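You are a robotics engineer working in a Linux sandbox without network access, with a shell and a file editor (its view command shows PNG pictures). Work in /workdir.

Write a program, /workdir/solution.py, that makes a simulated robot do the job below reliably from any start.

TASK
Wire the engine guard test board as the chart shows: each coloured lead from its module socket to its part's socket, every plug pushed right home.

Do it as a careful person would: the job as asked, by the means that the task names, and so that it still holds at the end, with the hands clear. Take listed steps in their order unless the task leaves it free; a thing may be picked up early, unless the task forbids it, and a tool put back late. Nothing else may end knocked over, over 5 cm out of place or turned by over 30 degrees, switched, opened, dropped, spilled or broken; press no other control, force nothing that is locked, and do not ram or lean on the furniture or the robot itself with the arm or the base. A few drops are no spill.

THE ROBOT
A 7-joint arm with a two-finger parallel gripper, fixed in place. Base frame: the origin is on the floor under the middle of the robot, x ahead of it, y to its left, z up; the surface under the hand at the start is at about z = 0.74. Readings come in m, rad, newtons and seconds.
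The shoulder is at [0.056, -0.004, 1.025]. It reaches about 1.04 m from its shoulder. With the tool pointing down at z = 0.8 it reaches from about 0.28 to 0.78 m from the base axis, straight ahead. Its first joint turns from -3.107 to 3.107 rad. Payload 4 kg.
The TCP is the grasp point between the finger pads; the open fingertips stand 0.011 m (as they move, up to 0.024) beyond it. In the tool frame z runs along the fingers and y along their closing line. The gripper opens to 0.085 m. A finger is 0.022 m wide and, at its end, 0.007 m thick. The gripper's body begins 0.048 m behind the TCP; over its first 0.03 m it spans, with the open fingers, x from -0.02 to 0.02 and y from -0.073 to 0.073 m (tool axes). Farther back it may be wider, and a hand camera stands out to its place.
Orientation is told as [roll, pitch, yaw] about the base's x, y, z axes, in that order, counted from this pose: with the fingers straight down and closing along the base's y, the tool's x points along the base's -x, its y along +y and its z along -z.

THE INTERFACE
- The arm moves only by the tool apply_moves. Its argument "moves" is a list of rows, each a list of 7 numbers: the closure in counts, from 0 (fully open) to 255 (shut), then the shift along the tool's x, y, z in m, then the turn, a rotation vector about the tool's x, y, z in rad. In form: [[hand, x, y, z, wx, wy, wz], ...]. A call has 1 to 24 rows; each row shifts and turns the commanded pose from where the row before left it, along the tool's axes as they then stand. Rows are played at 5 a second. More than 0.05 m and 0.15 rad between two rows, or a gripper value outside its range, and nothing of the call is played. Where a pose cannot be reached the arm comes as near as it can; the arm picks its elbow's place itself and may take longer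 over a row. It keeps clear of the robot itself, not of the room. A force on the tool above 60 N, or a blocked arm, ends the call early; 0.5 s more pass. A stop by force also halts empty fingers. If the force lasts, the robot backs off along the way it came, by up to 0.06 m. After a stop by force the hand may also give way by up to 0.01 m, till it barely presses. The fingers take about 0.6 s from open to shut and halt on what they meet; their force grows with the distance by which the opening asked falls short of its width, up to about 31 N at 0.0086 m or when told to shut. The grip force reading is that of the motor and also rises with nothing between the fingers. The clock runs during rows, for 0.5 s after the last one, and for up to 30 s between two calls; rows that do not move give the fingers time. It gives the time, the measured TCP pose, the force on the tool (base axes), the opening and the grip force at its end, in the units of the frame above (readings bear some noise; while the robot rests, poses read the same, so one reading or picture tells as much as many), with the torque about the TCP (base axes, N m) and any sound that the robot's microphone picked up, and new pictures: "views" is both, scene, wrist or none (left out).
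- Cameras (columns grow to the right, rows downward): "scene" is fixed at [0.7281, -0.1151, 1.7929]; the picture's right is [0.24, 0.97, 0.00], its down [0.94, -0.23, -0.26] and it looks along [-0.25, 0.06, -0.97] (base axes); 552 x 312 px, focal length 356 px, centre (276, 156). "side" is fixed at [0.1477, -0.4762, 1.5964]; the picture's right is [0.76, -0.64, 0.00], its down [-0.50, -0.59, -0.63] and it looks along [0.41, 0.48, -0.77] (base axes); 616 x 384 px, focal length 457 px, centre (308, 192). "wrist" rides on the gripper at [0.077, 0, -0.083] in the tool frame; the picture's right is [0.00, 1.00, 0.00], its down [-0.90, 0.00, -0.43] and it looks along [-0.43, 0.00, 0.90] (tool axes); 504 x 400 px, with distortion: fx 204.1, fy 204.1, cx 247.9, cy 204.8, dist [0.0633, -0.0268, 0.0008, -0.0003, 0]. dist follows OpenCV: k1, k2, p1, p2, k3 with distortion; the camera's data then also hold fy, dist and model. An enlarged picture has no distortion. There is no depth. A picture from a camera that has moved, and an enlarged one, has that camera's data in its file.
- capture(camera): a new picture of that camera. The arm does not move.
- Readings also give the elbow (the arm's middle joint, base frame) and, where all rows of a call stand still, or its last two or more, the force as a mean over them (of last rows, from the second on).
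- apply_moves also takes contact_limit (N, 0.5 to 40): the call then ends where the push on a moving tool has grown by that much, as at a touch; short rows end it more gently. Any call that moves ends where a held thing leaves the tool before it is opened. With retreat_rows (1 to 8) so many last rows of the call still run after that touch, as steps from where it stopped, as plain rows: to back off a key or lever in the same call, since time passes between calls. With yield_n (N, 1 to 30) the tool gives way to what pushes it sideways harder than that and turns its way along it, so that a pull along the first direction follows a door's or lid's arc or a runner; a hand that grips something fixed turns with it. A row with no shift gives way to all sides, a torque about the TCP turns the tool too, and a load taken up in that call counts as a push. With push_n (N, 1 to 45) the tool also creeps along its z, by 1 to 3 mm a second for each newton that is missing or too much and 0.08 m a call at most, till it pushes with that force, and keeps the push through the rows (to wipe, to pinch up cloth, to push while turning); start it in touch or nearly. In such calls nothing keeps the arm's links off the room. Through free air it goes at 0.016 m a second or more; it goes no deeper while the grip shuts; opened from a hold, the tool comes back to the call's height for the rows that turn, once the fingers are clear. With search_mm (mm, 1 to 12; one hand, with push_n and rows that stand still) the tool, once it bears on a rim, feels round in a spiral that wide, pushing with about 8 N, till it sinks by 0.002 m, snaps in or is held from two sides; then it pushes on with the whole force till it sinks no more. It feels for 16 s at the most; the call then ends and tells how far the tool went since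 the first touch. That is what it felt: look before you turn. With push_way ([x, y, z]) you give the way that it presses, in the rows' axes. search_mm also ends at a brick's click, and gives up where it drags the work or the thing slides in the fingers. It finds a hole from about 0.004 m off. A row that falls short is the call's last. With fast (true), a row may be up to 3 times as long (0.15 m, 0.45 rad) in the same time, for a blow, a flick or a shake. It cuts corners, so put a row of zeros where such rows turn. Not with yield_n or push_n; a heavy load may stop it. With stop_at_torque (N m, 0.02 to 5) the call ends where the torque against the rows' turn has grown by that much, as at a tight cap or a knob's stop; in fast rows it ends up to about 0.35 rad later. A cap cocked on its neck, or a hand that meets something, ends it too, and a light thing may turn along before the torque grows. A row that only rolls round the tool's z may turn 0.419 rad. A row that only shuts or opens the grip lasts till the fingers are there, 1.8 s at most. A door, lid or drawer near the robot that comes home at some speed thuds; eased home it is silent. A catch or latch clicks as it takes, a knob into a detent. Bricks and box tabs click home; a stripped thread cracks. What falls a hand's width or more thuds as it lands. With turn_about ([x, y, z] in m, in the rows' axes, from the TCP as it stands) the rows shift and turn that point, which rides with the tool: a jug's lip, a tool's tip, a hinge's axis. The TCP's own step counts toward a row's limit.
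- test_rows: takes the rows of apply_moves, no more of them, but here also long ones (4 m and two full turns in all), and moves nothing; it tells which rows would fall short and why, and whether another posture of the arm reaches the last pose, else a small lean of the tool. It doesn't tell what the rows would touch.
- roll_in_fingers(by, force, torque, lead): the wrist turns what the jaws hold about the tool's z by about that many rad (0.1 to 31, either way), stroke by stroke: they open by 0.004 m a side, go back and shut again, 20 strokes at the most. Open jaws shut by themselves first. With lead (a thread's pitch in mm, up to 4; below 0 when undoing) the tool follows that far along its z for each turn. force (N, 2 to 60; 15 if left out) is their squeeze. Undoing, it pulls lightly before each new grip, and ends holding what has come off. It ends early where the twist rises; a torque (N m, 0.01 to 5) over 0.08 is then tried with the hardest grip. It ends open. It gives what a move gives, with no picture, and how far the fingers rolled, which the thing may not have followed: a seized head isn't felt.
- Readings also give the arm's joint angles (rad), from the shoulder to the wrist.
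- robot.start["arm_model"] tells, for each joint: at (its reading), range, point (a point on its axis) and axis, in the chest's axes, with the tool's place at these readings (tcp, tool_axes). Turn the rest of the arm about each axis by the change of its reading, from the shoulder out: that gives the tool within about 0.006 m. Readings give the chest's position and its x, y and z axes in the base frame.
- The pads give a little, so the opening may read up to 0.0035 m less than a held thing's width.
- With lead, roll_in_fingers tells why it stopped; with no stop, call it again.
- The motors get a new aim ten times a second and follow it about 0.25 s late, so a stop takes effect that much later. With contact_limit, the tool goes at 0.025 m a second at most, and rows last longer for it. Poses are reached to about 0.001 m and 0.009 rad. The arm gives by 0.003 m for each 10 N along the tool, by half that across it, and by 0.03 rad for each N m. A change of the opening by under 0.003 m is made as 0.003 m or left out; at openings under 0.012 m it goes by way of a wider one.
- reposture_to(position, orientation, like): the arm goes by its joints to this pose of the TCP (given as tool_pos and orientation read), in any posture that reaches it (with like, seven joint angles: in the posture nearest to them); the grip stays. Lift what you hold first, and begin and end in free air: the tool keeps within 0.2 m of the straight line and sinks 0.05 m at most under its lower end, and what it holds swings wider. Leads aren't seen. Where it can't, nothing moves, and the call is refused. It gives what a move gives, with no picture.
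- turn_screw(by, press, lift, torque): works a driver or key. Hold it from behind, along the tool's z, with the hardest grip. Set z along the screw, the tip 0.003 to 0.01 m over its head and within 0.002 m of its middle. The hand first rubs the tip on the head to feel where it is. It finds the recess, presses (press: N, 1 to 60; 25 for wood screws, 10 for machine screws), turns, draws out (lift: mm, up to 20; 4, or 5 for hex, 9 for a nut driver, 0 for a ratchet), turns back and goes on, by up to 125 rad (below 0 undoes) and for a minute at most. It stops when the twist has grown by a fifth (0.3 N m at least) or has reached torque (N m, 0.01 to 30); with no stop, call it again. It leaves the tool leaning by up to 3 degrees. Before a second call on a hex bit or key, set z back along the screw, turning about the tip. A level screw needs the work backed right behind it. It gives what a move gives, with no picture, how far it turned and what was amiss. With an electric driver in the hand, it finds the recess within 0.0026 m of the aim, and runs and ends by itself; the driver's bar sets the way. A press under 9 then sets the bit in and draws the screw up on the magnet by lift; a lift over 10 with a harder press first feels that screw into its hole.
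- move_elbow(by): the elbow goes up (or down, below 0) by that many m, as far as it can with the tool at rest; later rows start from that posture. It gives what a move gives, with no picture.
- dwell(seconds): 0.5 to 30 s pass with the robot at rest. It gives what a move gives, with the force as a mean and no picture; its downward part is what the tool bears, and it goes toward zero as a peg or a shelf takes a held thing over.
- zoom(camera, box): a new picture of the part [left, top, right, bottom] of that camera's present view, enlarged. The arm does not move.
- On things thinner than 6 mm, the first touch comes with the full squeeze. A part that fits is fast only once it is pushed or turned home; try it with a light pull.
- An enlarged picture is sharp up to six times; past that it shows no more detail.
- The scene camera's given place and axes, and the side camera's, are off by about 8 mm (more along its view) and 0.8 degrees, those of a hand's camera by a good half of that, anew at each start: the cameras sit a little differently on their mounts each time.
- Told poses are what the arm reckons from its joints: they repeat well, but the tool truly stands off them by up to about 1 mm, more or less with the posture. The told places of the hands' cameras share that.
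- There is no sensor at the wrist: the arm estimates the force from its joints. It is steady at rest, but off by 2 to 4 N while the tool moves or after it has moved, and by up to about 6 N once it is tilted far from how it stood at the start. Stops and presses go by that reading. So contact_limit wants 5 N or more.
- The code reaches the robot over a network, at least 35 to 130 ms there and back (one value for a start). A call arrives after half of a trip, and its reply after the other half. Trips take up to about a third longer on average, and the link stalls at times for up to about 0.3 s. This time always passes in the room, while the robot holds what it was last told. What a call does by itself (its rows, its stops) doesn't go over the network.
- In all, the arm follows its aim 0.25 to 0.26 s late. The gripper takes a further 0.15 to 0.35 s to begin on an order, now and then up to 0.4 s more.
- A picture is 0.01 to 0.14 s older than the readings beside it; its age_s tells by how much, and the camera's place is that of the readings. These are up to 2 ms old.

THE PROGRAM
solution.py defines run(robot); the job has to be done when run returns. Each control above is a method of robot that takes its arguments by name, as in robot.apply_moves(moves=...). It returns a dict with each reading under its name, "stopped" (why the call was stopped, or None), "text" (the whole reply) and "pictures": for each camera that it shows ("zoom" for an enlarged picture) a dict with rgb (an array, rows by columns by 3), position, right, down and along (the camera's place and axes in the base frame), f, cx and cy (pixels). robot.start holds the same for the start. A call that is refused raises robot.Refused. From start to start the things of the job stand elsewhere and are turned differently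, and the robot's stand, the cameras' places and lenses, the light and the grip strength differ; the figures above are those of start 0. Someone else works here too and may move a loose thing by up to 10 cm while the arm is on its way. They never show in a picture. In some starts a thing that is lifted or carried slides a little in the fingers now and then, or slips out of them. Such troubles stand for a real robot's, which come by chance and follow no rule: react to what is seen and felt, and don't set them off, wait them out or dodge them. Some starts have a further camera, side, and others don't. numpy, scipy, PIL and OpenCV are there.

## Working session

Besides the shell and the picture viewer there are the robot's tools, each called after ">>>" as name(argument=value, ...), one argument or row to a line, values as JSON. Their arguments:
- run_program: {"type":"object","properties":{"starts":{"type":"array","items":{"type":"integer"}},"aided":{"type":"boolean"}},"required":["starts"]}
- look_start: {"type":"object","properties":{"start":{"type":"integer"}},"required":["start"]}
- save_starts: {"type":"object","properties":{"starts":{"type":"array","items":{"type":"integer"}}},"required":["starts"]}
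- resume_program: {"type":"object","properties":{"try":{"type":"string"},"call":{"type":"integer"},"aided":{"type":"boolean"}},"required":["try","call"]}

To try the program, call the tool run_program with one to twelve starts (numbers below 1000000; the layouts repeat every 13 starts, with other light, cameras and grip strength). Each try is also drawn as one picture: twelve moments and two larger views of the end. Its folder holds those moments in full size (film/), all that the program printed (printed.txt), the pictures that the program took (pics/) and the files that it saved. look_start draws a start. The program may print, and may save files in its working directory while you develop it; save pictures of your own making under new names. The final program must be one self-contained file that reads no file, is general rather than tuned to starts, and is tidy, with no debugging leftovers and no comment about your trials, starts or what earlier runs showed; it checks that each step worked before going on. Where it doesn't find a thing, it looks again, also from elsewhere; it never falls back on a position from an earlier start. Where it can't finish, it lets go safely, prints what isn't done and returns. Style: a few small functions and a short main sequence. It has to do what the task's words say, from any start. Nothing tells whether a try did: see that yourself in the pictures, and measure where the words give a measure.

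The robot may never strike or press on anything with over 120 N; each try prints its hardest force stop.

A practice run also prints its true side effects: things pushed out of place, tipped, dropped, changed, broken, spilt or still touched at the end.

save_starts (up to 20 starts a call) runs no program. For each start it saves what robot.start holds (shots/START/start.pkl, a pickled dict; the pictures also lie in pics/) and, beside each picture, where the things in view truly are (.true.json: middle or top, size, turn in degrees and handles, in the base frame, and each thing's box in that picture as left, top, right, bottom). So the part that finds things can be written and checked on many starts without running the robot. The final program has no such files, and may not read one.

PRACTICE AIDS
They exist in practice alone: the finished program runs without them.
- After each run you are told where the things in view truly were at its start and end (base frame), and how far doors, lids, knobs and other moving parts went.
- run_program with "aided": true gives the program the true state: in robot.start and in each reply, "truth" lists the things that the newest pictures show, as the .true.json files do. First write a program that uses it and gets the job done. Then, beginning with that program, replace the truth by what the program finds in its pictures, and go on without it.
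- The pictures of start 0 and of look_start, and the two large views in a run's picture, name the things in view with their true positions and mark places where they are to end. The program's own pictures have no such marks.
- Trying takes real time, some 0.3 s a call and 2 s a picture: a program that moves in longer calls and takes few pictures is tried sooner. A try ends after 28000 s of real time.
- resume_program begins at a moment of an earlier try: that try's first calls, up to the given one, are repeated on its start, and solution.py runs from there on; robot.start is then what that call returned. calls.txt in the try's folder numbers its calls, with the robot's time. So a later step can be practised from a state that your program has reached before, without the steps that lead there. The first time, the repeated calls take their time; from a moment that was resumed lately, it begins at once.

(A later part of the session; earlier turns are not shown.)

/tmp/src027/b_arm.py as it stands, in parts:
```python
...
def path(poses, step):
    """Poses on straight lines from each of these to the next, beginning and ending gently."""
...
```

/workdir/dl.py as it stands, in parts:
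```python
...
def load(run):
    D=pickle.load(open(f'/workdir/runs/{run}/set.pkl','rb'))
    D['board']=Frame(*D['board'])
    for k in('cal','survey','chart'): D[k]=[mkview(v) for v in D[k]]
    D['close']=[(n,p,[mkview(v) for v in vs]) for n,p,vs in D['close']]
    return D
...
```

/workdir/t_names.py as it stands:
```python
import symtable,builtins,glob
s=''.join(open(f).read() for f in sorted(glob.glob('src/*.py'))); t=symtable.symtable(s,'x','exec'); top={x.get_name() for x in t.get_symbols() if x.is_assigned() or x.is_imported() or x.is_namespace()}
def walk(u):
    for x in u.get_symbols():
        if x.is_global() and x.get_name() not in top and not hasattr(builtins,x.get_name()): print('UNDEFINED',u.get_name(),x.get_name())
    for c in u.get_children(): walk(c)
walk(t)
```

View /workdir/runs/027_start47/film.png

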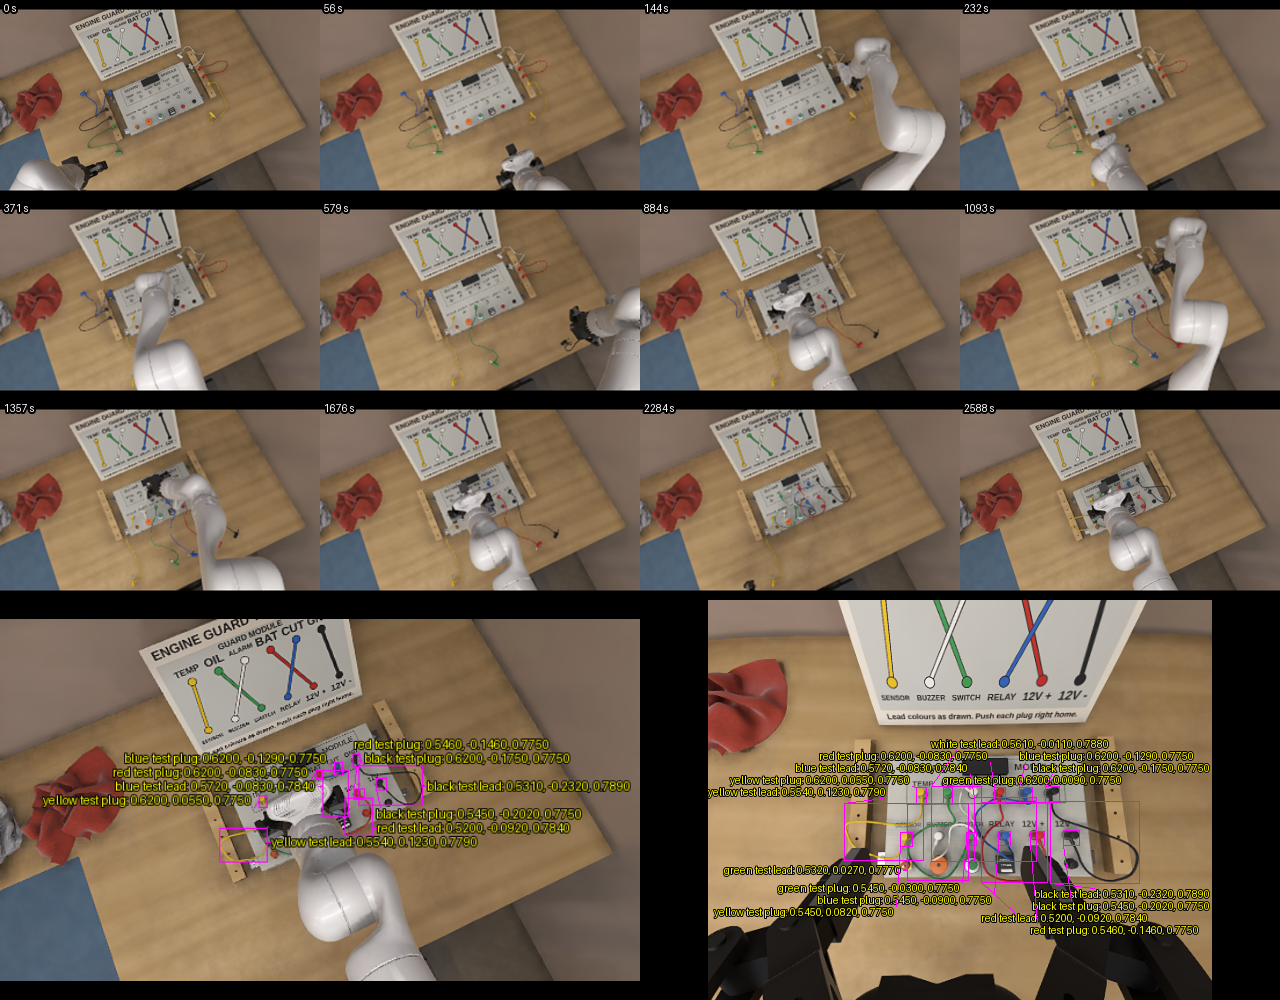

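```bash
cd /workdir && export OMP_NUM_THREADS=1 && cat > endw.py <<'E'
import sys,glob,cv2,numpy as np,os,json,pickle
tiles=[]
for r in sorted(glob.glob(f'/workdir/runs/{sys.argv[1]}_start*')):
    fs=sorted(glob.glob(f'{r}/pics/*_zoom.png'),key=lambda f:int(os.path.basename(f).split('_')[0]))
    D=pickle.load(open(f'{r}/data.pkl','rb')); at,ax=[d for d in D if d[0]=='bench'][0][1][0]
    S=[[x,(2.5-i)*p,0.012] for x,p in ((0.015,0.046),(-0.06,0.056)) for i in range(6)]
    good=[f for f in fs[-5:] if (lambda j:j["position"][2]<1.15 and j["position"][0]>0.3)(json.load(open(f[:-3]+'json')))]
    for s in (2,7):
        P=at+ax@np.array(S[s])
        for f in (good[1],good[-1]):
            j=json.load(open(f[:-3]+'json')); im=cv2.imread(f)
            q=np.array([j['right'],j['down'],j['along']])@(P-j['position']); u,v=j['cx']+j['f']*q[0]/q[2],j['cy']+j['f']*q[1]/q[2]
            k=186/(j['f']*0.055/q[2]); t=cv2.warpAffine(im,np.array([[k,0,93-k*u],[0,k,93-k*v]]),(186,186),flags=cv2.INTER_CUBIC)
            cv2.putText(t,f'{r[-2:]}:{s}',(3,14),0,.5,(0,255,255),1); tiles.append(t)
while len(tiles)%8: tiles.append(0*tiles[0])
cv2.imwrite('/workdir/my/a.png',np.vstack([np.hstack(tiles[i:i+8]) for i in range(0,len(tiles),8)]))
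E
python endw.py 027; for s in $(seq 47 58); do echo $s; tail -30 runs/027_start$s/log.txt | grep -E "press (2|7) "; done
```

```text
47
[2469]   press 2 True 20.0/3/0 -0.0/10/2
[2518]   press 7 True 19.8/3/1 -0.1/10/3
48
[2510]   press 2 True 19.1/-1/0 -0.6/3/1
[2557]   press 7 True 19.4/-1/2 0.9/8/1
49
[1918]   press 2 True 19.6/0/3 -0.3/5/2
[1965]   press 7 True 20.4/0/2 -0.1/7/2
50
[2426]   press 2 True 19.6/2/1 -0.2/10/2
[2473]   press 7 True 19.5/3/0 -0.1/10/2
51
[2281]   press 2 True 20.5/1/2 -0.7/8/4
[2329]   press 7 True 20.3/3/2 -0.5/7/1
52
[2411]   press 2 True 20.3/-1/3 -0.3/5/2
[2459]   press 7 True 20.0/0/1 -0.4/8/4
53
[3176]   press 2 True 20.1/-1/2 -0.4/5/3
[3225]   press 7 True 19.7/0/1 -0.1/7/4
54
[2497]   press 2 True 19.7/-2/0 -0.1/5/2
[2546]   press 7 True 20.0/-1/1 -0.3/3/1
55
[2945]   press 2 True 19.9/1/1 -0.2/6/4
[2993]   press 7 True 19.6/1/2 -0.3/10/5
56
[2082]   press 2 True 19.5/0/1 0.2/6/2
[2131]   press 7 True 19.5/0/0 0.1/8/3
57
[2600]   press 2 True 19.8/1/1 0.1/7/1
[2649]   press 7 True 19.5/1/1 0.1/8/1
58
[2820]   press 2 True 19.8/0/1 0.0/8/2
[2868]   press 7 True 19.6/0/3 -0.1/9/2
```

View /workdir/my/a.png

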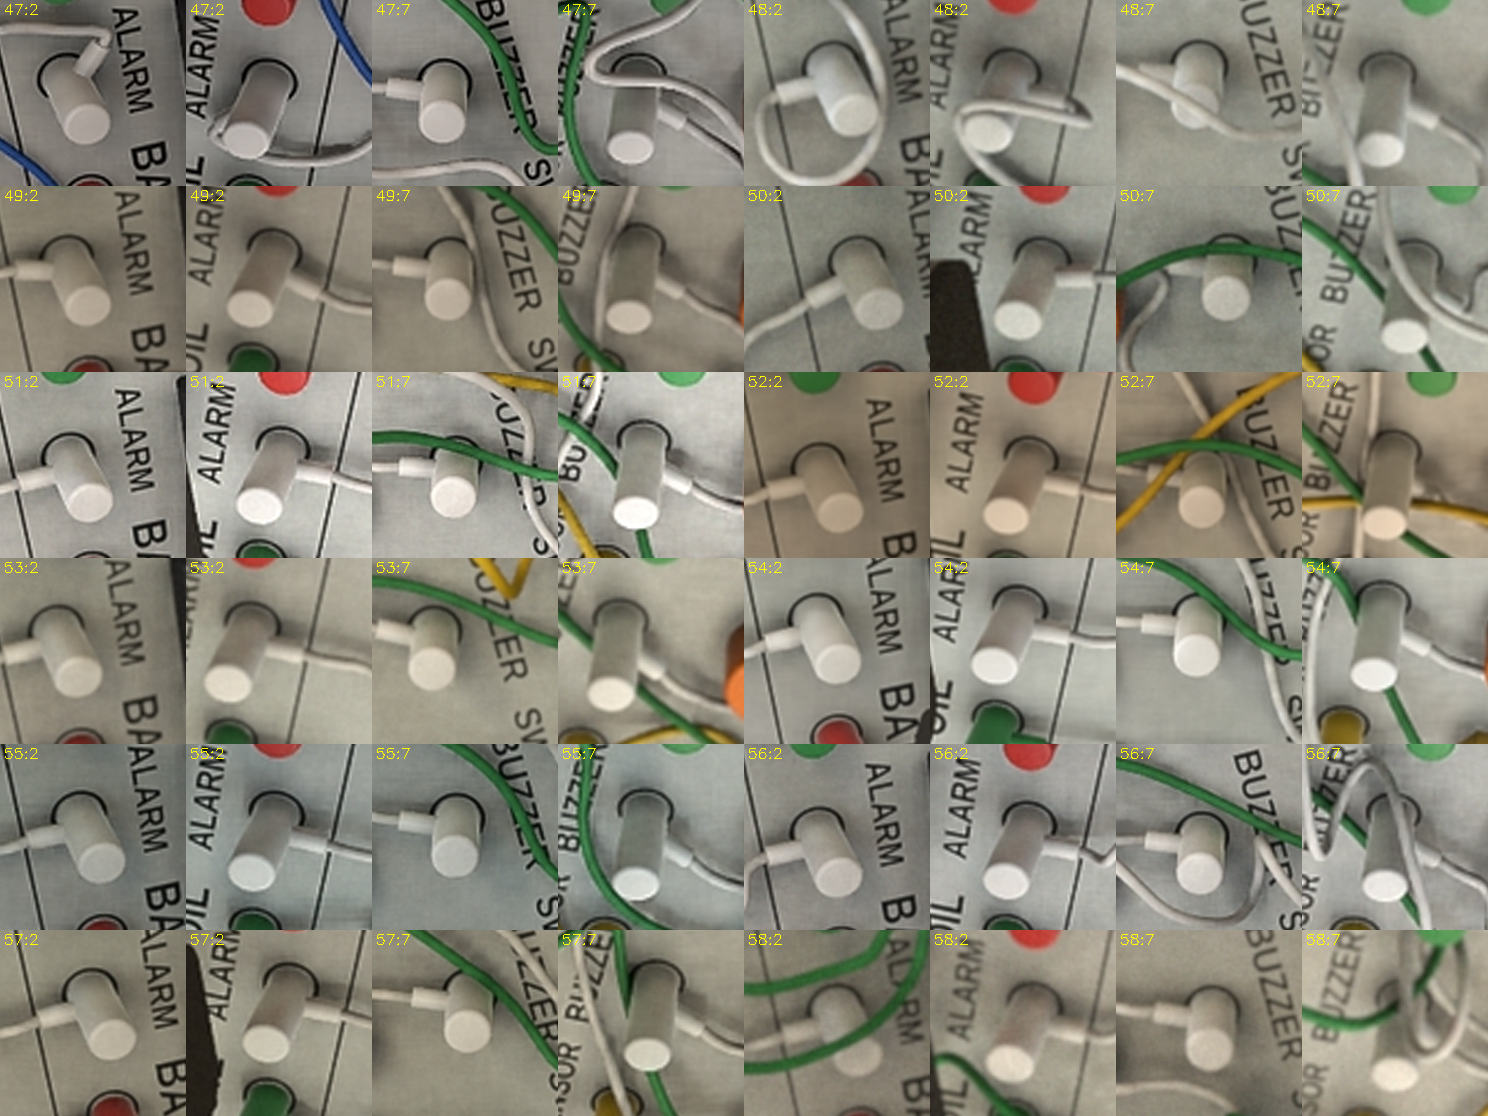

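```bash
cd /workdir && for s in 50 58; do echo "--- $s"; grep -n -i -B7 -A6 thud runs/027_start$s/log.txt | cut -c1-260; done; echo; grep -h "!" runs/027_start55/log.txt | grep -v "heard" | cut -c1-220; cat src/*.py > solution.py; python t_names.py; awk 'length>120' solution.py | wc -l; grep -n -E "open\(|pickle|print\(|truth|start [0-9]" solution.py; grep -n "#" solution.py; grep -n -B3 "^# -----" solution.py
```

```text
--- 50
56-[784]   -> not yet
57-[791] == socket 10 red call 437
58-[810]   examine red -161,-62,-20 4 -153,-59,-24 tilt90 pin27 slv-63/24
59-[830]   examine red -21,-232,9 4 -21,-231,-5 tilt6 pin-58 slv117/-6 standing
60-[838]   plan insert  cost-16 at -24,-227,32 lean6 spin-58 slant0 open0.03 sleeve-157
61-[858]    ! stopped in row 4: the held thing left the tool; the commanded pose is now the measured one [] F [2.9, 0.2, 2.5] w 0.0133
62-[862]   take True 0.0133 
63:[879]    ! stopped in row 9: the held thing left the tool; the commanded pose is now the measured one ['heard: thud'] F [1.1, 0.6, 1.8] w 0.0
64-[881]   carry False 0.0 -150,-103,163
65-[881]   -> not yet
66-[887] == socket 10 red call 490
67-[904]   examine red -152,-181,-21 4 -155,-176,-24 tilt90 pin137 slv-133/5
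68-[926]   examine red -326,-162,-20 4 -321,-153,-24 tilt90 pin54 slv-36/23
69-[933]   plan insert  cost-6 at -342,-182,-7 lean56 spin54 slant34 open0.03 sleeve-157
--- 58
114-[1472]   laid at -236,-82,0 pin -120 slv -30
115-[1472]   -> not yet
116-[1479] == socket 7 white call 873
117-[1499]   examine white -220,-114,-20 4 -228,-117,-22 tilt93 pin-162 slv-71/20
118-[1516]   examine white -284,42,-19 4 -280,36,-24 tilt90 pin-51 slv39/-9
119-[1523]   plan lay  cost-13 at -290,49,-4 lean20 spin129 slant-110 open0.03 
120-[1544]   take True 0.0136 
121:[1544]    !  ['heard: thud'] F [-0.4, -0.5, -1.8] w 0.0136
122-[1568]   carry True 0.0133 -340,373,65
123-[1574]   laid at -340,373,-1 pin -90 slv 0
124-[1574]   -> not yet
125-[1583] == socket 7 white call 928
126-[1602]   examine white -285,151,-20 4 -284,160,-24 tilt90 pin89 slv179/21
127-[1629]   examine white -327,370,-21 4 -320,361,-11 tilt122 pin-47 slv20/-33

0
1375:        print("Not done: the board or its chart could not be made out, so nothing is wired.")
1382:            print(f"Not done: the {colour} lead isn't home in its {row} socket.")
21:# The board's frame: origin on its top, between the racks; x towards the chart, y to the left.
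27:# Fixed things as (low corner, high corner, the lead colours that they could be mistaken for).
42:# The views for measuring the board, as (the tool's lean, its spin, a shift along the board).
45:# The middles of the pictures that cover the table.
49:# The chart's frame: origin amid its dots; x up the sheet, y to the left, z out of the sheet.
54:# A plug's frame: origin where the pin leaves the body; z along the pin, x along the cord's sleeve.
167:# ---------------------------------------------------------------- the arm
323:# ---------------------------------------------------------------- pictures
393:# ---------------------------------------------------------------- the board
620:# ---------------------------------------------------------------- finding plugs
872:# ---------------------------------------------------------------- planning
1145:# ---------------------------------------------------------------- handling
164-    return np.concatenate(clouds[:6]), np.concatenate(clouds[6:])
165-
166-
167:# ---------------------------------------------------------------- the arm
--
320-                if abs(x) + span / 2 < 1.15 * z and 0.4 * span - 0.95 * z < y < 0.2 * z:
321-                    yield pose
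322-
323:# ---------------------------------------------------------------- pictures
--
390-    return middle + np.stack([x, y, 0 * x], -1)
391-
392-
393:# ---------------------------------------------------------------- the board
--
617-            return found[1]
618-    return None
619-
620:# ---------------------------------------------------------------- finding plugs
--
869-    return found
870-
871-
872:# ---------------------------------------------------------------- planning
--
1142-    return None, None
1143-
1144-
1145:# ---------------------------------------------------------------- handling
```

```bash
cd /workdir && echo >> src/b_arm.py && echo >> src/d_board.py && cat src/*.py > solution.py && python -c "import ast;ast.parse(open('solution.py').read())" && grep -c "" solution.py && tail -15 solution.py && tail -8 runs/027_start58/calls.txt | cut -c1-400; md5sum solution.py
```

```text
1384


def run(robot):
    arm = Arm(robot)
    park(arm, None)
    bench = find_bench(arm) or find_bench(arm)
    if bench is None:
        print("Not done: the board or its chart could not be made out, so nothing is wired.")
        return park(arm, None)
    note_leads(arm, bench)
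    wire_all(arm, bench)
    for socket, colour in enumerate(bench.wiring):
        if socket not in bench.plugged:
            row = "part" if socket in PART_SOCKETS else "module"
            print(f"Not done: the {colour} lead isn't home in its {row} socket.")
1716 2925.1 s zoom
1717 2925.2 s test_rows
1718 2927.8 s apply_moves
1719 2927.8 s zoom
1720 2928.8 s apply_moves
1721 2928.9 s test_rows
1722 2932.9 s apply_moves
1723 2934.0 s reposture_to
18f4ee5a45f938c80b619936f01ae8f9  solution.py
```

>>> run_program(
  starts=[59,60,61,62,63,64,65,66,67,68,69,70],
)

```text
start 59: the program ran to its end; ended at 2616 s after 1464 calls; force stops 1, the hardest at 60 N; side effects: none; picture: runs/028_start59/film.png
truly, at the start (base frame, m): green test lead middle [0.473, 0.246, 0.749]; green test plug middle [0.445, 0.189, 0.748], turned 174.0 degrees; green test plug middle [0.547, 0.177, 0.77], turned 90.0 degrees; black test lead middle [0.61, 0.256, 0.752]; black test plug middle [0.589, 0.177, 0.77], turned 90.0 degrees; black test plug middle [0.631, 0.177, 0.77], turned 90.0 degrees; blue test lead middle [0.71, 0.205, 0.755]; blue test plug middle [0.679, 0.135, 0.75], turned -124.0 degrees; blue test plug middle [0.775, 0.222, 0.746], turned 42.0 degrees; yellow test lead middle [0.543, -0.329, 0.758]; yellow test plug middle [0.505, -0.297, 0.77], turned -93.0 degrees; yellow test plug middle [0.535, -0.258, 0.749], turned 130.0 degrees; red test lead middle [0.611, -0.376, 0.752]; red test plug middle [0.589, -0.297, 0.77], turned -87.0 degrees; red test plug middle [0.631, -0.297, 0.77], turned -90.0 degrees; white test lead middle [0.714, -0.374, 0.75]
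truly, at the end (base frame, m): green test lead middle [0.515, 0.02, 0.793]; green test plug middle [0.62, 0.009, 0.775], turned 178.0 degrees; green test plug middle [0.545, -0.03, 0.775], turned 155.0 degrees; black test lead middle [0.541, -0.234, 0.775]; black test plug middle [0.545, -0.202, 0.775], turned -158.0 degrees; black test plug middle [0.62, -0.174, 0.775], turned 176.0 degrees; blue test lead middle [0.557, -0.151, 0.78]; blue test plug middle [0.62, -0.129, 0.775], turned -179.0 degrees; blue test plug middle [0.545, -0.09, 0.775], turned -156.0 degrees; yellow test lead middle [0.551, 0.109, 0.794]; yellow test plug middle [0.545, 0.082, 0.775], turned 158.0 degrees; yellow test plug middle [0.62, 0.055, 0.775], turned 179.0 degrees; red test lead middle [0.596, -0.119, 0.786]; red test plug middle [0.62, -0.083, 0.775], turned -180.0 degrees; red test plug middle [0.545, -0.146, 0.775], turned -158.0 degrees; white test lead middle [0.508, -0.016, 0.778]

start 60: the program ran to its end; ended at 2732 s after 1526 calls; force stops 1, the hardest at 60 N; side effects: none; picture: runs/028_start60/film.png
truly, at the start (base frame, m): green test lead middle [0.517, 0.25, 0.749]; green test plug middle [0.445, 0.205, 0.746], turned -23.0 degrees; green test plug middle [0.547, 0.177, 0.77], turned 90.0 degrees; black test lead middle [0.61, 0.256, 0.751]; black test plug middle [0.589, 0.177, 0.77], turned 90.0 degrees; black test plug middle [0.631, 0.177, 0.77], turned 90.0 degrees; blue test lead middle [0.67, 0.203, 0.762]; blue test plug middle [0.7, 0.139, 0.746], turned 74.0 degrees; blue test plug middle [0.755, 0.241, 0.747], turned -165.0 degrees; yellow test lead middle [0.447, -0.303, 0.749]; yellow test plug middle [0.408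, -0.251, 0.746], turned 108.0 degrees; yellow test plug middle [0.547, -0.297, 0.77], turned -90.0 degrees; red test lead middle [0.61, -0.376, 0.752]; red test plug middle [0.589, -0.297, 0.77], turned -90.0 degrees; red test plug middle [0.631, -0.297, 0.77], turned -90.0 degrees; white test lead middle [0.706, -0.307, 0.761]
truly, at the end (base frame, m): green test lead middle [0.533, 0.028, 0.775]; green test plug middle [0.62, 0.009, 0.775], turned -179.0 degrees; green test plug middle [0.545, -0.03, 0.775], turned 158.0 degrees; black test lead middle [0.511, -0.176, 0.786]; black test plug middle [0.546, -0.202, 0.775], turned -155.0 degrees; black test plug middle [0.62, -0.175, 0.775], turned -179.0 degrees; blue test lead middle [0.523, -0.1, 0.789]; blue test plug middle [0.545, -0.09, 0.775], turned -158.0 degrees; blue test plug middle [0.62, -0.129, 0.775], turned 180.0 degrees; yellow test lead middle [0.552, 0.123, 0.778]; yellow test plug middle [0.62, 0.055, 0.775], turned -178.0 degrees; yellow test plug middle [0.545, 0.082, 0.775], turned 159.0 degrees; red test lead middle [0.535, -0.118, 0.793]; red test plug middle [0.62, -0.083, 0.775], turned 180.0 degrees; red test plug middle [0.546, -0.146, 0.775], turned -153.0 degrees; white test lead middle [0.583, 0.0, 0.777]

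start 61: the program ran to its end; ended at 2877 s after 1638 calls; force stops 1, the hardest at 60 N; side effects: none; picture: runs/028_start61/film.png
truly, at the start (base frame, m): green test lead middle [0.477, 0.113, 0.777]; green test plug middle [0.426, 0.105, 0.746], turned -83.0 degrees; green test plug middle [0.549, 0.134, 0.746], turned 108.0 degrees; black test lead middle [0.597, 0.217, 0.761]; black test plug middle [0.608, 0.142, 0.747], turned 64.0 degrees; black test plug middle [0.631, 0.177, 0.77], turned 90.0 degrees; blue test lead middle [0.735, 0.155, 0.774]; blue test plug middle [0.669, 0.139, 0.752], turned 79.0 degrees; blue test plug middle [0.748, 0.254, 0.747], turned -85.0 degrees; yellow test lead middle [0.425, -0.216, 0.744]; yellow test plug middle [0.373, -0.232, 0.746], turned -136.0 degrees; yellow test plug middle [0.408, -0.157, 0.748], turned 75.0 degrees; red test lead middle [0.61, -0.376, 0.752]; red test plug middle [0.589, -0.297, 0.77], turned -90.0 degrees; red test plug middle [0.631, -0.297, 0.77], turned -90.0 degrees; white test lead middle [0.73, -0.324, 0.766]
truly, at the end (base frame, m): green test lead middle [0.531, -0.044, 0.789]; green test plug middle [0.62, 0.009, 0.775], turned -176.0 degrees; green test plug middle [0.545, -0.03, 0.775], turned 159.0 degrees; black test lead middle [0.542, -0.244, 0.776]; black test plug middle [0.62, -0.174, 0.775], turned 176.0 degrees; black test plug middle [0.545, -0.202, 0.775], turned -157.0 degrees; blue test lead middle [0.577, -0.15, 0.783]; blue test plug middle [0.62, -0.13, 0.775], turned -171.0 degrees; blue test plug middle [0.545, -0.09, 0.775], turned -155.0 degrees; yellow test lead middle [0.568, 0.109, 0.769]; yellow test plug middle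 [0.62, 0.055, 0.775], turned -180.0 degrees; yellow test plug middle [0.545, 0.081, 0.775], turned 175.0 degrees; red test lead middle [0.513, -0.1, 0.779]; red test plug middle [0.62, -0.083, 0.775], turned -179.0 degrees; red test plug middle [0.545, -0.146, 0.775], turned -157.0 degrees; white test lead middle [0.58, 0.003, 0.789]

start 62: the program ran to its end; ended at 2939 s after 1708 calls; force stops 0; side effects: none; picture: runs/028_start62/film.png
truly, at the start (base frame, m): green test lead middle [0.587, 0.198, 0.749]; green test plug middle [0.553, 0.114, 0.747], turned 109.0 degrees; green test plug middle [0.647, 0.127, 0.77], turned 90.0 degrees; black test lead middle [0.745, 0.157, 0.762]; black test plug middle [0.689, 0.127, 0.77], turned 90.0 degrees; black test plug middle [0.743, 0.089, 0.747], turned -95.0 degrees; blue test lead middle [0.857, 0.183, 0.748]; blue test plug middle [0.773, 0.128, 0.77], turned 89.0 degrees; blue test plug middle [0.891, 0.141, 0.746], turned -38.0 degrees; yellow test lead middle [0.575, -0.416, 0.747]; yellow test plug middle [0.547, -0.382, 0.746], turned 142.0 degrees; yellow test plug middle [0.647, -0.347, 0.77], turned -90.0 degrees; red test lead middle [0.71, -0.426, 0.752]; red test plug middle [0.689, -0.347, 0.77], turned -90.0 degrees; red test plug middle [0.731, -0.347, 0.77], turned -90.0 degrees; white test lead middle [0.827, -0.413, 0.755]
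truly, at the end (base frame, m): green test lead middle [0.632, -0.012, 0.781]; green test plug middle [0.72, -0.039, 0.775], turned 165.0 degrees; green test plug middle [0.645, -0.08, 0.775], turned 157.0 degrees; black test lead middle [0.618, -0.227, 0.78]; black test plug middle [0.646, -0.252, 0.775], turned -157.0 degrees; black test plug middle [0.722, -0.22, 0.775], turned 120.0 degrees; blue test lead middle [0.628, -0.119, 0.786]; blue test plug middle [0.646, -0.14, 0.775], turned -157.0 degrees; blue test plug middle [0.721, -0.176, 0.775], turned 143.0 degrees; yellow test lead middle [0.641, 0.077, 0.778]; yellow test plug middle [0.72, 0.007, 0.775], turned 163.0 degrees; yellow test plug middle [0.645, 0.032, 0.775], turned 158.0 degrees; red test lead middle [0.637, -0.152, 0.789]; red test plug middle [0.72, -0.131, 0.775], turned 165.0 degrees; red test plug middle [0.645, -0.195, 0.775], turned -168.0 degrees; white test lead middle [0.674, -0.035, 0.798]

start 63: the program ran to its end; ended at 2479 s after 1333 calls; force stops 0; side effects: none; picture: runs/028_start63/film.png
truly, at the start (base frame, m): green test lead middle [0.441, 0.118, 0.756]; green test plug middle [0.381, 0.117, 0.747], turned 77.0 degrees; green test plug middle [0.402, 0.014, 0.747], turned 44.0 degrees; black test lead middle [0.644, 0.201, 0.763]; black test plug middle [0.589, 0.177, 0.77], turned 90.0 degrees; black test plug middle [0.641, 0.145, 0.747], turned -90.0 degrees; blue test lead middle [0.67, 0.278, 0.749]; blue test plug middle [0.673, 0.178, 0.77], turned 90.0 degrees; blue test plug middle [0.755, 0.257, 0.747], turned 124.0 degrees; yellow test lead middle [0.526, -0.376, 0.752]; yellow test plug middle [0.505, -0.297, 0.77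], turned -90.0 degrees; yellow test plug middle [0.547, -0.297, 0.77], turned -90.0 degrees; red test lead middle [0.61, -0.376, 0.751]; red test plug middle [0.589, -0.297, 0.77], turned -90.0 degrees; red test plug middle [0.631, -0.297, 0.77], turned -91.0 degrees; white test lead middle [0.644, -0.295, 0.768]
truly, at the end (base frame, m): green test lead middle [0.513, 0.012, 0.792]; green test plug middle [0.545, -0.03, 0.775], turned 156.0 degrees; green test plug middle [0.62, 0.009, 0.775], turned 179.0 degrees; black test lead middle [0.516, -0.187, 0.781]; black test plug middle [0.545, -0.202, 0.775], turned -157.0 degrees; black test plug middle [0.62, -0.175, 0.775], turned 180.0 degrees; blue test lead middle [0.527, -0.137, 0.8]; blue test plug middle [0.545, -0.09, 0.775], turned -156.0 degrees; blue test plug middle [0.62, -0.129, 0.775], turned -179.0 degrees; yellow test lead middle [0.519, 0.098, 0.796]; yellow test plug middle [0.62, 0.055, 0.775], turned 178.0 degrees; yellow test plug middle [0.545, 0.082, 0.775], turned 157.0 degrees; red test lead middle [0.535, -0.124, 0.792]; red test plug middle [0.545, -0.146, 0.775], turned -160.0 degrees; red test plug middle [0.62, -0.083, 0.775], turned 178.0 degrees; white test lead middle [0.558, -0.02, 0.811]

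start 64: the program ran to its end; ended at 2161 s after 1242 calls; force stops 0; side effects: none; picture: runs/028_start64/film.png
truly, at the start (base frame, m): green test lead middle [0.38, 0.16, 0.746]; green test plug middle [0.368, 0.083, 0.747], turned 136.0 degrees; green test plug middle [0.437, 0.092, 0.747], turned 74.0 degrees; black test lead middle [0.61, 0.206, 0.752]; black test plug middle [0.589, 0.127, 0.77], turned 90.0 degrees; black test plug middle [0.631, 0.127, 0.77], turned 90.0 degrees; blue test lead middle [0.669, 0.188, 0.759]; blue test plug middle [0.665, 0.107, 0.77], turned 24.0 degrees; blue test plug middle [0.757, 0.205, 0.747], turned -180.0 degrees; yellow test lead middle [0.468, -0.295, 0.757]; yellow test plug middle [0.412, -0.247, 0.747], turned -50.0 degrees; yellow test plug middle [0.46, -0.206, 0.746], turned -64.0 degrees; red test lead middle [0.588, -0.391, 0.754]; red test plug middle [0.561, -0.303, 0.748], turned -79.0 degrees; red test plug middle [0.631, -0.347, 0.77], turned -90.0 degrees; white test lead middle [0.694, -0.425, 0.752]
truly, at the end (base frame, m): green test lead middle [0.522, -0.019, 0.784]; green test plug middle [0.545, -0.08, 0.775], turned 163.0 degrees; green test plug middle [0.62, -0.041, 0.775], turned 180.0 degrees; black test lead middle [0.523, -0.213, 0.781]; black test plug middle [0.62, -0.225, 0.775], turned -179.0 degrees; black test plug middle [0.546, -0.252, 0.775], turned -157.0 degrees; blue test lead middle [0.527, -0.194, 0.79]; blue test plug middle [0.545, -0.14, 0.775], turned -160.0 degrees; blue test plug middle [0.62, -0.179, 0.775], turned -179.0 degrees; yellow test lead middle [0.546, 0.042, 0.783]; yellow test plug middle [0.545, 0.032, 0.775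], turned 156.0 degrees; yellow test plug middle [0.62, 0.005, 0.775], turned -177.0 degrees; red test lead middle [0.516, -0.168, 0.785]; red test plug middle [0.62, -0.133, 0.775], turned 179.0 degrees; red test plug middle [0.545, -0.196, 0.775], turned -157.0 degrees; white test lead middle [0.513, -0.068, 0.778]

start 65: the program ran to its end; ended at 2155 s after 1164 calls; force stops 0; side effects: none; picture: runs/028_start65/film.png
truly, at the start (base frame, m): green test lead middle [0.416, 0.11, 0.745]; green test plug middle [0.324, 0.171, 0.747], turned 17.0 degrees; green test plug middle [0.407, 0.061, 0.746], turned -127.0 degrees; black test lead middle [0.643, 0.21, 0.761]; black test plug middle [0.589, 0.177, 0.77], turned 90.0 degrees; black test plug middle [0.632, 0.145, 0.748], turned -84.0 degrees; blue test lead middle [0.694, 0.256, 0.752]; blue test plug middle [0.673, 0.177, 0.77], turned 90.0 degrees; blue test plug middle [0.715, 0.177, 0.77], turned 90.0 degrees; yellow test lead middle [0.526, -0.376, 0.752]; yellow test plug middle [0.505, -0.297, 0.77], turned -90.0 degrees; yellow test plug middle [0.547, -0.297, 0.77], turned -90.0 degrees; red test lead middle [0.597, -0.317, 0.765]; red test plug middle [0.589, -0.268, 0.769], turned 74.0 degrees; red test plug middle [0.631, -0.297, 0.77], turned -90.0 degrees; white test lead middle [0.714, -0.365, 0.751]
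truly, at the end (base frame, m): green test lead middle [0.519, 0.03, 0.779]; green test plug middle [0.62, 0.008, 0.775], turned -174.0 degrees; green test plug middle [0.545, -0.03, 0.775], turned 158.0 degrees; black test lead middle [0.557, -0.237, 0.774]; black test plug middle [0.545, -0.202, 0.775], turned -156.0 degrees; black test plug middle [0.62, -0.173, 0.775], turned 163.0 degrees; blue test lead middle [0.552, -0.134, 0.791]; blue test plug middle [0.62, -0.129, 0.775], turned -179.0 degrees; blue test plug middle [0.545, -0.09, 0.775], turned -159.0 degrees; yellow test lead middle [0.531, 0.08, 0.793]; yellow test plug middle [0.545, 0.082, 0.775], turned 156.0 degrees; yellow test plug middle [0.62, 0.055, 0.775], turned -178.0 degrees; red test lead middle [0.548, -0.124, 0.791]; red test plug middle [0.62, -0.083, 0.775], turned -179.0 degrees; red test plug middle [0.545, -0.146, 0.775], turned -157.0 degrees; white test lead middle [0.539, 0.036, 0.778]

start 66: the program ran to its end; ended at 2874 s after 1661 calls; force stops 1, the hardest at 60 N; side effects: none; picture: runs/028_start66/film.png
truly, at the start (base frame, m): green test lead middle [0.427, 0.249, 0.751]; green test plug middle [0.371, 0.213, 0.746], turned -48.0 degrees; green test plug middle [0.436, 0.191, 0.747], turned 98.0 degrees; black test lead middle [0.59, 0.282, 0.786]; black test plug middle [0.579, 0.232, 0.746], turned 90.0 degrees; black test plug middle [0.645, 0.233, 0.747], turned 87.0 degrees; blue test lead middle [0.714, 0.366, 0.749]; blue test plug middle [0.673, 0.277, 0.77], turned 90.0 degrees; blue test plug middle [0.756, 0.309, 0.747], turned 46.0 degrees; yellow test lead middle [0.486, -0.25, 0.748]; yellow test plug middle [0.422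, -0.157, 0.747], turned -59.0 degrees; yellow test plug middle [0.547, -0.197, 0.77], turned -90.0 degrees; red test lead middle [0.632, -0.242, 0.762]; red test plug middle [0.589, -0.197, 0.77], turned -90.0 degrees; red test plug middle [0.645, -0.161, 0.747], turned -119.0 degrees; white test lead middle [0.694, -0.275, 0.752]
truly, at the end (base frame, m): green test lead middle [0.529, 0.073, 0.776]; green test plug middle [0.546, 0.072, 0.775], turned 134.0 degrees; green test plug middle [0.62, 0.109, 0.775], turned -178.0 degrees; black test lead middle [0.559, -0.139, 0.777]; black test plug middle [0.546, -0.103, 0.775], turned -145.0 degrees; black test plug middle [0.62, -0.074, 0.775], turned 174.0 degrees; blue test lead middle [0.547, -0.022, 0.8]; blue test plug middle [0.546, 0.009, 0.775], turned -138.0 degrees; blue test plug middle [0.62, -0.028, 0.775], turned 174.0 degrees; yellow test lead middle [0.527, 0.209, 0.789]; yellow test plug middle [0.62, 0.155, 0.775], turned 180.0 degrees; yellow test plug middle [0.545, 0.182, 0.775], turned 164.0 degrees; red test lead middle [0.519, -0.002, 0.785]; red test plug middle [0.545, -0.046, 0.775], turned -160.0 degrees; red test plug middle [0.62, 0.018, 0.775], turned 171.0 degrees; white test lead middle [0.512, 0.083, 0.776]

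start 67: the program ran to its end; ended at 2331 s after 1341 calls; force stops 4, the hardest at 60 N; side effects: none; picture: runs/028_start67/film.png
truly, at the start (base frame, m): green test lead middle [0.537, 0.253, 0.751]; green test plug middle [0.487, 0.187, 0.746], turned -35.0 degrees; green test plug middle [0.597, 0.227, 0.77], turned 90.0 degrees; black test lead middle [0.693, 0.255, 0.758]; black test plug middle [0.639, 0.227, 0.77], turned 90.0 degrees; black test plug middle [0.67, 0.189, 0.748], turned -75.0 degrees; blue test lead middle [0.702, 0.266, 0.759]; blue test plug middle [0.709, 0.184, 0.752], turned 93.0 degrees; blue test plug middle [0.765, 0.227, 0.77], turned 90.0 degrees; yellow test lead middle [0.514, -0.285, 0.752]; yellow test plug middle [0.433, -0.301, 0.747], turned -34.0 degrees; yellow test plug middle [0.491, -0.194, 0.746], turned -106.0 degrees; red test lead middle [0.66, -0.326, 0.752]; red test plug middle [0.639, -0.247, 0.77], turned -90.0 degrees; red test plug middle [0.681, -0.247, 0.77], turned -90.0 degrees; white test lead middle [0.771, -0.306, 0.754]
truly, at the end (base frame, m): green test lead middle [0.57, 0.083, 0.78]; green test plug middle [0.67, 0.059, 0.775], turned 180.0 degrees; green test plug middle [0.595, 0.02, 0.775], turned 155.0 degrees; black test lead middle [0.617, -0.185, 0.767]; black test plug middle [0.595, -0.152, 0.775], turned -158.0 degrees; black test plug middle [0.672, -0.121, 0.775], turned 130.0 degrees; blue test lead middle [0.594, -0.074, 0.81]; blue test plug middle [0.67, -0.079, 0.775], turned 180.0 degrees; blue test plug middle [0.595, -0.04, 0.775], turned -158.0 degrees; yellow test lead middle [0.589, 0.169, 0.782]; yellow test plug middle [0.67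, 0.105, 0.775], turned 180.0 degrees; yellow test plug middle [0.595, 0.132, 0.775], turned 158.0 degrees; red test lead middle [0.561, -0.045, 0.778]; red test plug middle [0.67, -0.033, 0.775], turned 178.0 degrees; red test plug middle [0.595, -0.096, 0.775], turned -157.0 degrees; white test lead middle [0.591, 0.086, 0.778]

start 68: the program ran to its end; ended at 2667 s after 1513 calls; force stops 3, the hardest at 60 N; side effects: none; picture: runs/028_start68/film.png
truly, at the start (base frame, m): green test lead middle [0.541, 0.238, 0.749]; green test plug middle [0.466, 0.188, 0.746], turned 17.0 degrees; green test plug middle [0.535, 0.159, 0.77], turned 57.0 degrees; black test lead middle [0.611, 0.197, 0.766]; black test plug middle [0.597, 0.142, 0.747], turned -94.0 degrees; black test plug middle [0.63, 0.14, 0.75], turned 105.0 degrees; blue test lead middle [0.696, 0.137, 0.787]; blue test plug middle [0.71, 0.138, 0.746], turned -71.0 degrees; blue test plug middle [0.759, 0.126, 0.746], turned 146.0 degrees; yellow test lead middle [0.524, -0.389, 0.748]; yellow test plug middle [0.451, -0.334, 0.747], turned -73.0 degrees; yellow test plug middle [0.547, -0.297, 0.77], turned -91.0 degrees; red test lead middle [0.574, -0.327, 0.761]; red test plug middle [0.564, -0.264, 0.746], turned 107.0 degrees; red test plug middle [0.631, -0.297, 0.77], turned -90.0 degrees; white test lead middle [0.687, -0.391, 0.748]
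truly, at the end (base frame, m): green test lead middle [0.519, 0.03, 0.782]; green test plug middle [0.62, 0.009, 0.775], turned 179.0 degrees; green test plug middle [0.545, -0.03, 0.775], turned 157.0 degrees; black test lead middle [0.567, -0.168, 0.785]; black test plug middle [0.629, -0.178, 0.775], turned -42.0 degrees; black test plug middle [0.548, -0.204, 0.775], turned -119.0 degrees; blue test lead middle [0.553, -0.143, 0.783]; blue test plug middle [0.62, -0.128, 0.775], turned 172.0 degrees; blue test plug middle [0.546, -0.09, 0.775], turned -154.0 degrees; yellow test lead middle [0.525, 0.107, 0.788]; yellow test plug middle [0.62, 0.055, 0.775], turned -179.0 degrees; yellow test plug middle [0.545, 0.082, 0.775], turned 159.0 degrees; red test lead middle [0.552, -0.125, 0.793]; red test plug middle [0.62, -0.083, 0.775], turned 179.0 degrees; red test plug middle [0.545, -0.146, 0.775], turned -157.0 degrees; white test lead middle [0.552, 0.035, 0.778]

start 69: the program ran to its end; ended at 2416 s after 1339 calls; force stops 1, the hardest at 60 N; side effects: none; picture: runs/028_start69/film.png
truly, at the start (base frame, m): green test lead middle [0.526, 0.356, 0.752]; green test plug middle [0.505, 0.277, 0.77], turned 90.0 degrees; green test plug middle [0.547, 0.277, 0.77], turned 90.0 degrees; black test lead middle [0.638, 0.324, 0.756]; black test plug middle [0.589, 0.277, 0.77], turned 90.0 degrees; black test plug middle [0.648, 0.238, 0.748], turned 73.0 degrees; blue test lead middle [0.689, 0.367, 0.749]; blue test plug middle [0.673, 0.278, 0.77], turned 90.0 degrees; blue test plug middle [0.759, 0.309, 0.747], turned 116.0 degrees; yellow test lead middle [0.526, -0.276, 0.752]; yellow test plug middle [0.505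, -0.197, 0.77], turned -90.0 degrees; yellow test plug middle [0.547, -0.197, 0.77], turned -90.0 degrees; red test lead middle [0.61, -0.276, 0.752]; red test plug middle [0.589, -0.197, 0.77], turned -90.0 degrees; red test plug middle [0.631, -0.197, 0.77], turned -90.0 degrees; white test lead middle [0.747, -0.156, 0.782]
truly, at the end (base frame, m): green test lead middle [0.513, 0.091, 0.786]; green test plug middle [0.62, 0.109, 0.775], turned -179.0 degrees; green test plug middle [0.545, 0.07, 0.775], turned 156.0 degrees; black test lead middle [0.519, -0.087, 0.78]; black test plug middle [0.545, -0.102, 0.775], turned -157.0 degrees; black test plug middle [0.62, -0.074, 0.775], turned 176.0 degrees; blue test lead middle [0.514, -0.015, 0.793]; blue test plug middle [0.545, 0.01, 0.775], turned -156.0 degrees; blue test plug middle [0.62, -0.029, 0.775], turned 179.0 degrees; yellow test lead middle [0.535, 0.219, 0.781]; yellow test plug middle [0.62, 0.155, 0.775], turned 179.0 degrees; yellow test plug middle [0.545, 0.182, 0.775], turned 157.0 degrees; red test lead middle [0.509, -0.003, 0.783]; red test plug middle [0.62, 0.017, 0.775], turned 179.0 degrees; red test plug middle [0.545, -0.046, 0.775], turned -157.0 degrees; white test lead middle [0.519, 0.075, 0.777]

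start 70: the program ran to its end; ended at 2290 s after 1325 calls; force stops 1, the hardest at 60 N; side effects: none; picture: runs/028_start70/film.png
truly, at the start (base frame, m): green test lead middle [0.575, 0.192, 0.754]; green test plug middle [0.534, 0.147, 0.746], turned -104.0 degrees; green test plug middle [0.647, 0.177, 0.77], turned 90.0 degrees; black test lead middle [0.71, 0.256, 0.752]; black test plug middle [0.689, 0.177, 0.77], turned 90.0 degrees; black test plug middle [0.731, 0.177, 0.77], turned 90.0 degrees; blue test lead middle [0.836, 0.183, 0.756]; blue test plug middle [0.79, 0.144, 0.747], turned -86.0 degrees; blue test plug middle [0.842, 0.223, 0.746], turned 123.0 degrees; yellow test lead middle [0.665, -0.307, 0.761]; yellow test plug middle [0.574, -0.307, 0.747], turned -9.0 degrees; yellow test plug middle [0.671, -0.261, 0.746], turned 78.0 degrees; red test lead middle [0.71, -0.376, 0.752]; red test plug middle [0.689, -0.297, 0.77], turned -90.0 degrees; red test plug middle [0.731, -0.297, 0.77], turned -90.0 degrees; white test lead middle [0.853, -0.367, 0.749]
truly, at the end (base frame, m): green test lead middle [0.63, 0.023, 0.782]; green test plug middle [0.72, 0.011, 0.775], turned 164.0 degrees; green test plug middle [0.645, -0.03, 0.775], turned 155.0 degrees; black test lead middle [0.614, -0.159, 0.779]; black test plug middle [0.645, -0.201, 0.775], turned -162.0 degrees; black test plug middle [0.72, -0.173, 0.775], turned 162.0 degrees; blue test lead middle [0.642, -0.099, 0.79]; blue test plug middle [0.72, -0.129, 0.775], turned 179.0 degrees; blue test plug middle [0.645, -0.09, 0.775], turned -155.0 degrees; yellow test lead middle [0.683, 0.102, 0.773]; yellow test plug middle [0.645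, 0.082, 0.775], turned 157.0 degrees; yellow test plug middle [0.72, 0.054, 0.777], turned -164.0 degrees; red test lead middle [0.616, -0.091, 0.78]; red test plug middle [0.72, -0.083, 0.775], turned -180.0 degrees; red test plug middle [0.645, -0.146, 0.775], turned -157.0 degrees; white test lead middle [0.639, 0.036, 0.78]
```

```bash
cd /workdir; cp solution.py /tmp/solution028.py; ls runs/028_start70; cat runs/028_start*/printed.txt | head; ls runs/028_start70/pics | tail -30; ls runs/028_start70/film; cat runs/028_start70/pics/$(ls runs/028_start70/pics | grep json | tail -1); grep -n reposture runs/028_start70/calls.txt | tail -14; cat resume.py
```

```text
calls.txt
film
film.png
pics
printed.txt
solution.py
863_zoom.json
863_zoom.png
866_zoom.json
866_zoom.png
869_zoom.json
869_zoom.png
872_zoom.json
872_zoom.png
876_zoom.json
876_zoom.png
923_zoom.json
923_zoom.png
926_zoom.json
926_zoom.png
929_zoom.json
929_zoom.png
933_zoom.json
933_zoom.png
936_zoom.json
936_zoom.png
981_zoom.json
981_zoom.png
984_zoom.json
984_zoom.png
987_zoom.json
987_zoom.png
990_zoom.json
990_zoom.png
994_zoom.json
994_zoom.png
00_0s.png
01_56s.png
02_120s.png
03_204s.png
04_320s.png
05_516s.png
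06_793s.png
07_981s.png
08_1210s.png
09_1492s.png
10_1936s.png
11_2290s.png
{"position": [0.3743, -0.4351, 0.9431], "right": [-0.9625, -0.2713, -0.0003], "down": [-0.2449, 0.8684, 0.4314], "along": [-0.1167, 0.4152, -0.9022], "f": 1057.2, "cx": 428.0, "cy": 9.3, "age_s": 0.095}935:935 1597.7 s reposture_to
953:953 1637.8 s reposture_to
973:973 1668.5 s reposture_to
1011:1011 1744.4 s reposture_to
1031:1031 1774.3 s reposture_to
1069:1069 1852.3 s reposture_to
1088:1088 1874.9 s reposture_to
1128:1128 1954.7 s reposture_to
1148:1148 1981.2 s reposture_to
1166:1166 2014.3 s reposture_to
1189:1189 2044.1 s reposture_to
1207:1207 2077.5 s reposture_to
1229:1229 2102.7 s reposture_to
1325:1325 2289.6 s reposture_to
"""resume.py RUN CLOCK [socket=unseated] [nsteps] : writes dev/res.py, prints the call number"""
import sys,re,pickle,numpy as np
run,clock=sys.argv[1],float(sys.argv[2]); bad=[int(s) for s in sys.argv[3].split(',') if s]; n=int(sys.argv[4])
D=pickle.load(open(f'runs/{run}/data.pkl','rb')); board,chart,grey,wiring,me=[d for d in D if d[0]=='bench'][0][1]
plugged=[]
for l in open(f'runs/{run}/log.txt'):
    m=re.match(r'\[(\d+)\]',l)
    if not m or float(m[1])>clock: continue
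    m=re.search(r'press (\d+) (\w+)',l)
    if m:
        s=int(m[1])
        if m[2]=='True' and s not in plugged: plugged.append(s)
        if m[2]=='False' and s in plugged: plugged.remove(s)
calls=[l.split() for l in open(f'runs/{run}/calls.txt')]
print('call',max(int(c[0]) for c in calls if float(c[1])<=clock+.6),'plugged',plugged)
L=lambda a:'np.array(%r)'%np.asarray(a).tolist()
open('dev/res.py','w').write(f'''
def _run(robot):
    robot.start=dict(robot.start); robot.start['pictures']={{**robot.capture(camera='wrist')['pictures'],**robot.capture(camera='scene')['pictures']}}
    arm=Arm(robot); arm.mount_error={L(me)}; arm.closure=255 if arm.width<.02 else 0
    import warnings; warnings.simplefilter('ignore')
    b=Bench(Frame({L(board[0])},{L(board[1])}),[arm.zoom({L(board[0])},.3)]); b.grey={L(grey)}; b.wiring={wiring}; b.set_chart(Frame({L(chart[0])},{L(chart[1])}))
    a_bench(b,arm)
    for s in {plugged}: b.plugged[s]=upright(b.holes[s])
    for s in PART_SOCKETS: b.last_seen[b.wiring[s]]=[stage(b,s)]
    for s in {bad}: b.strike_off(s)
    park(arm,b); rng,steps=np.random.default_rng(0),np.zeros(12,int)
    for _ in range({n}):
        todo=[s for s in {bad} if s not in b.plugged]
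        if ({bad} and not todo) or len(b.plugged)==12: break
        s=todo[0] if todo else next_socket(b,steps); steps[s]+=1
        work_on(arm,b,s,rng)
        if not {bad} and (len(b.plugged)==12 or 'pop' in arm.heard): check_all(arm,b)
        park(arm,b)
    for s in {bad}: [add(v.rgb,'end') for v in _cv(arm,b,b.holes[s]+.014*UP)]
''')
```

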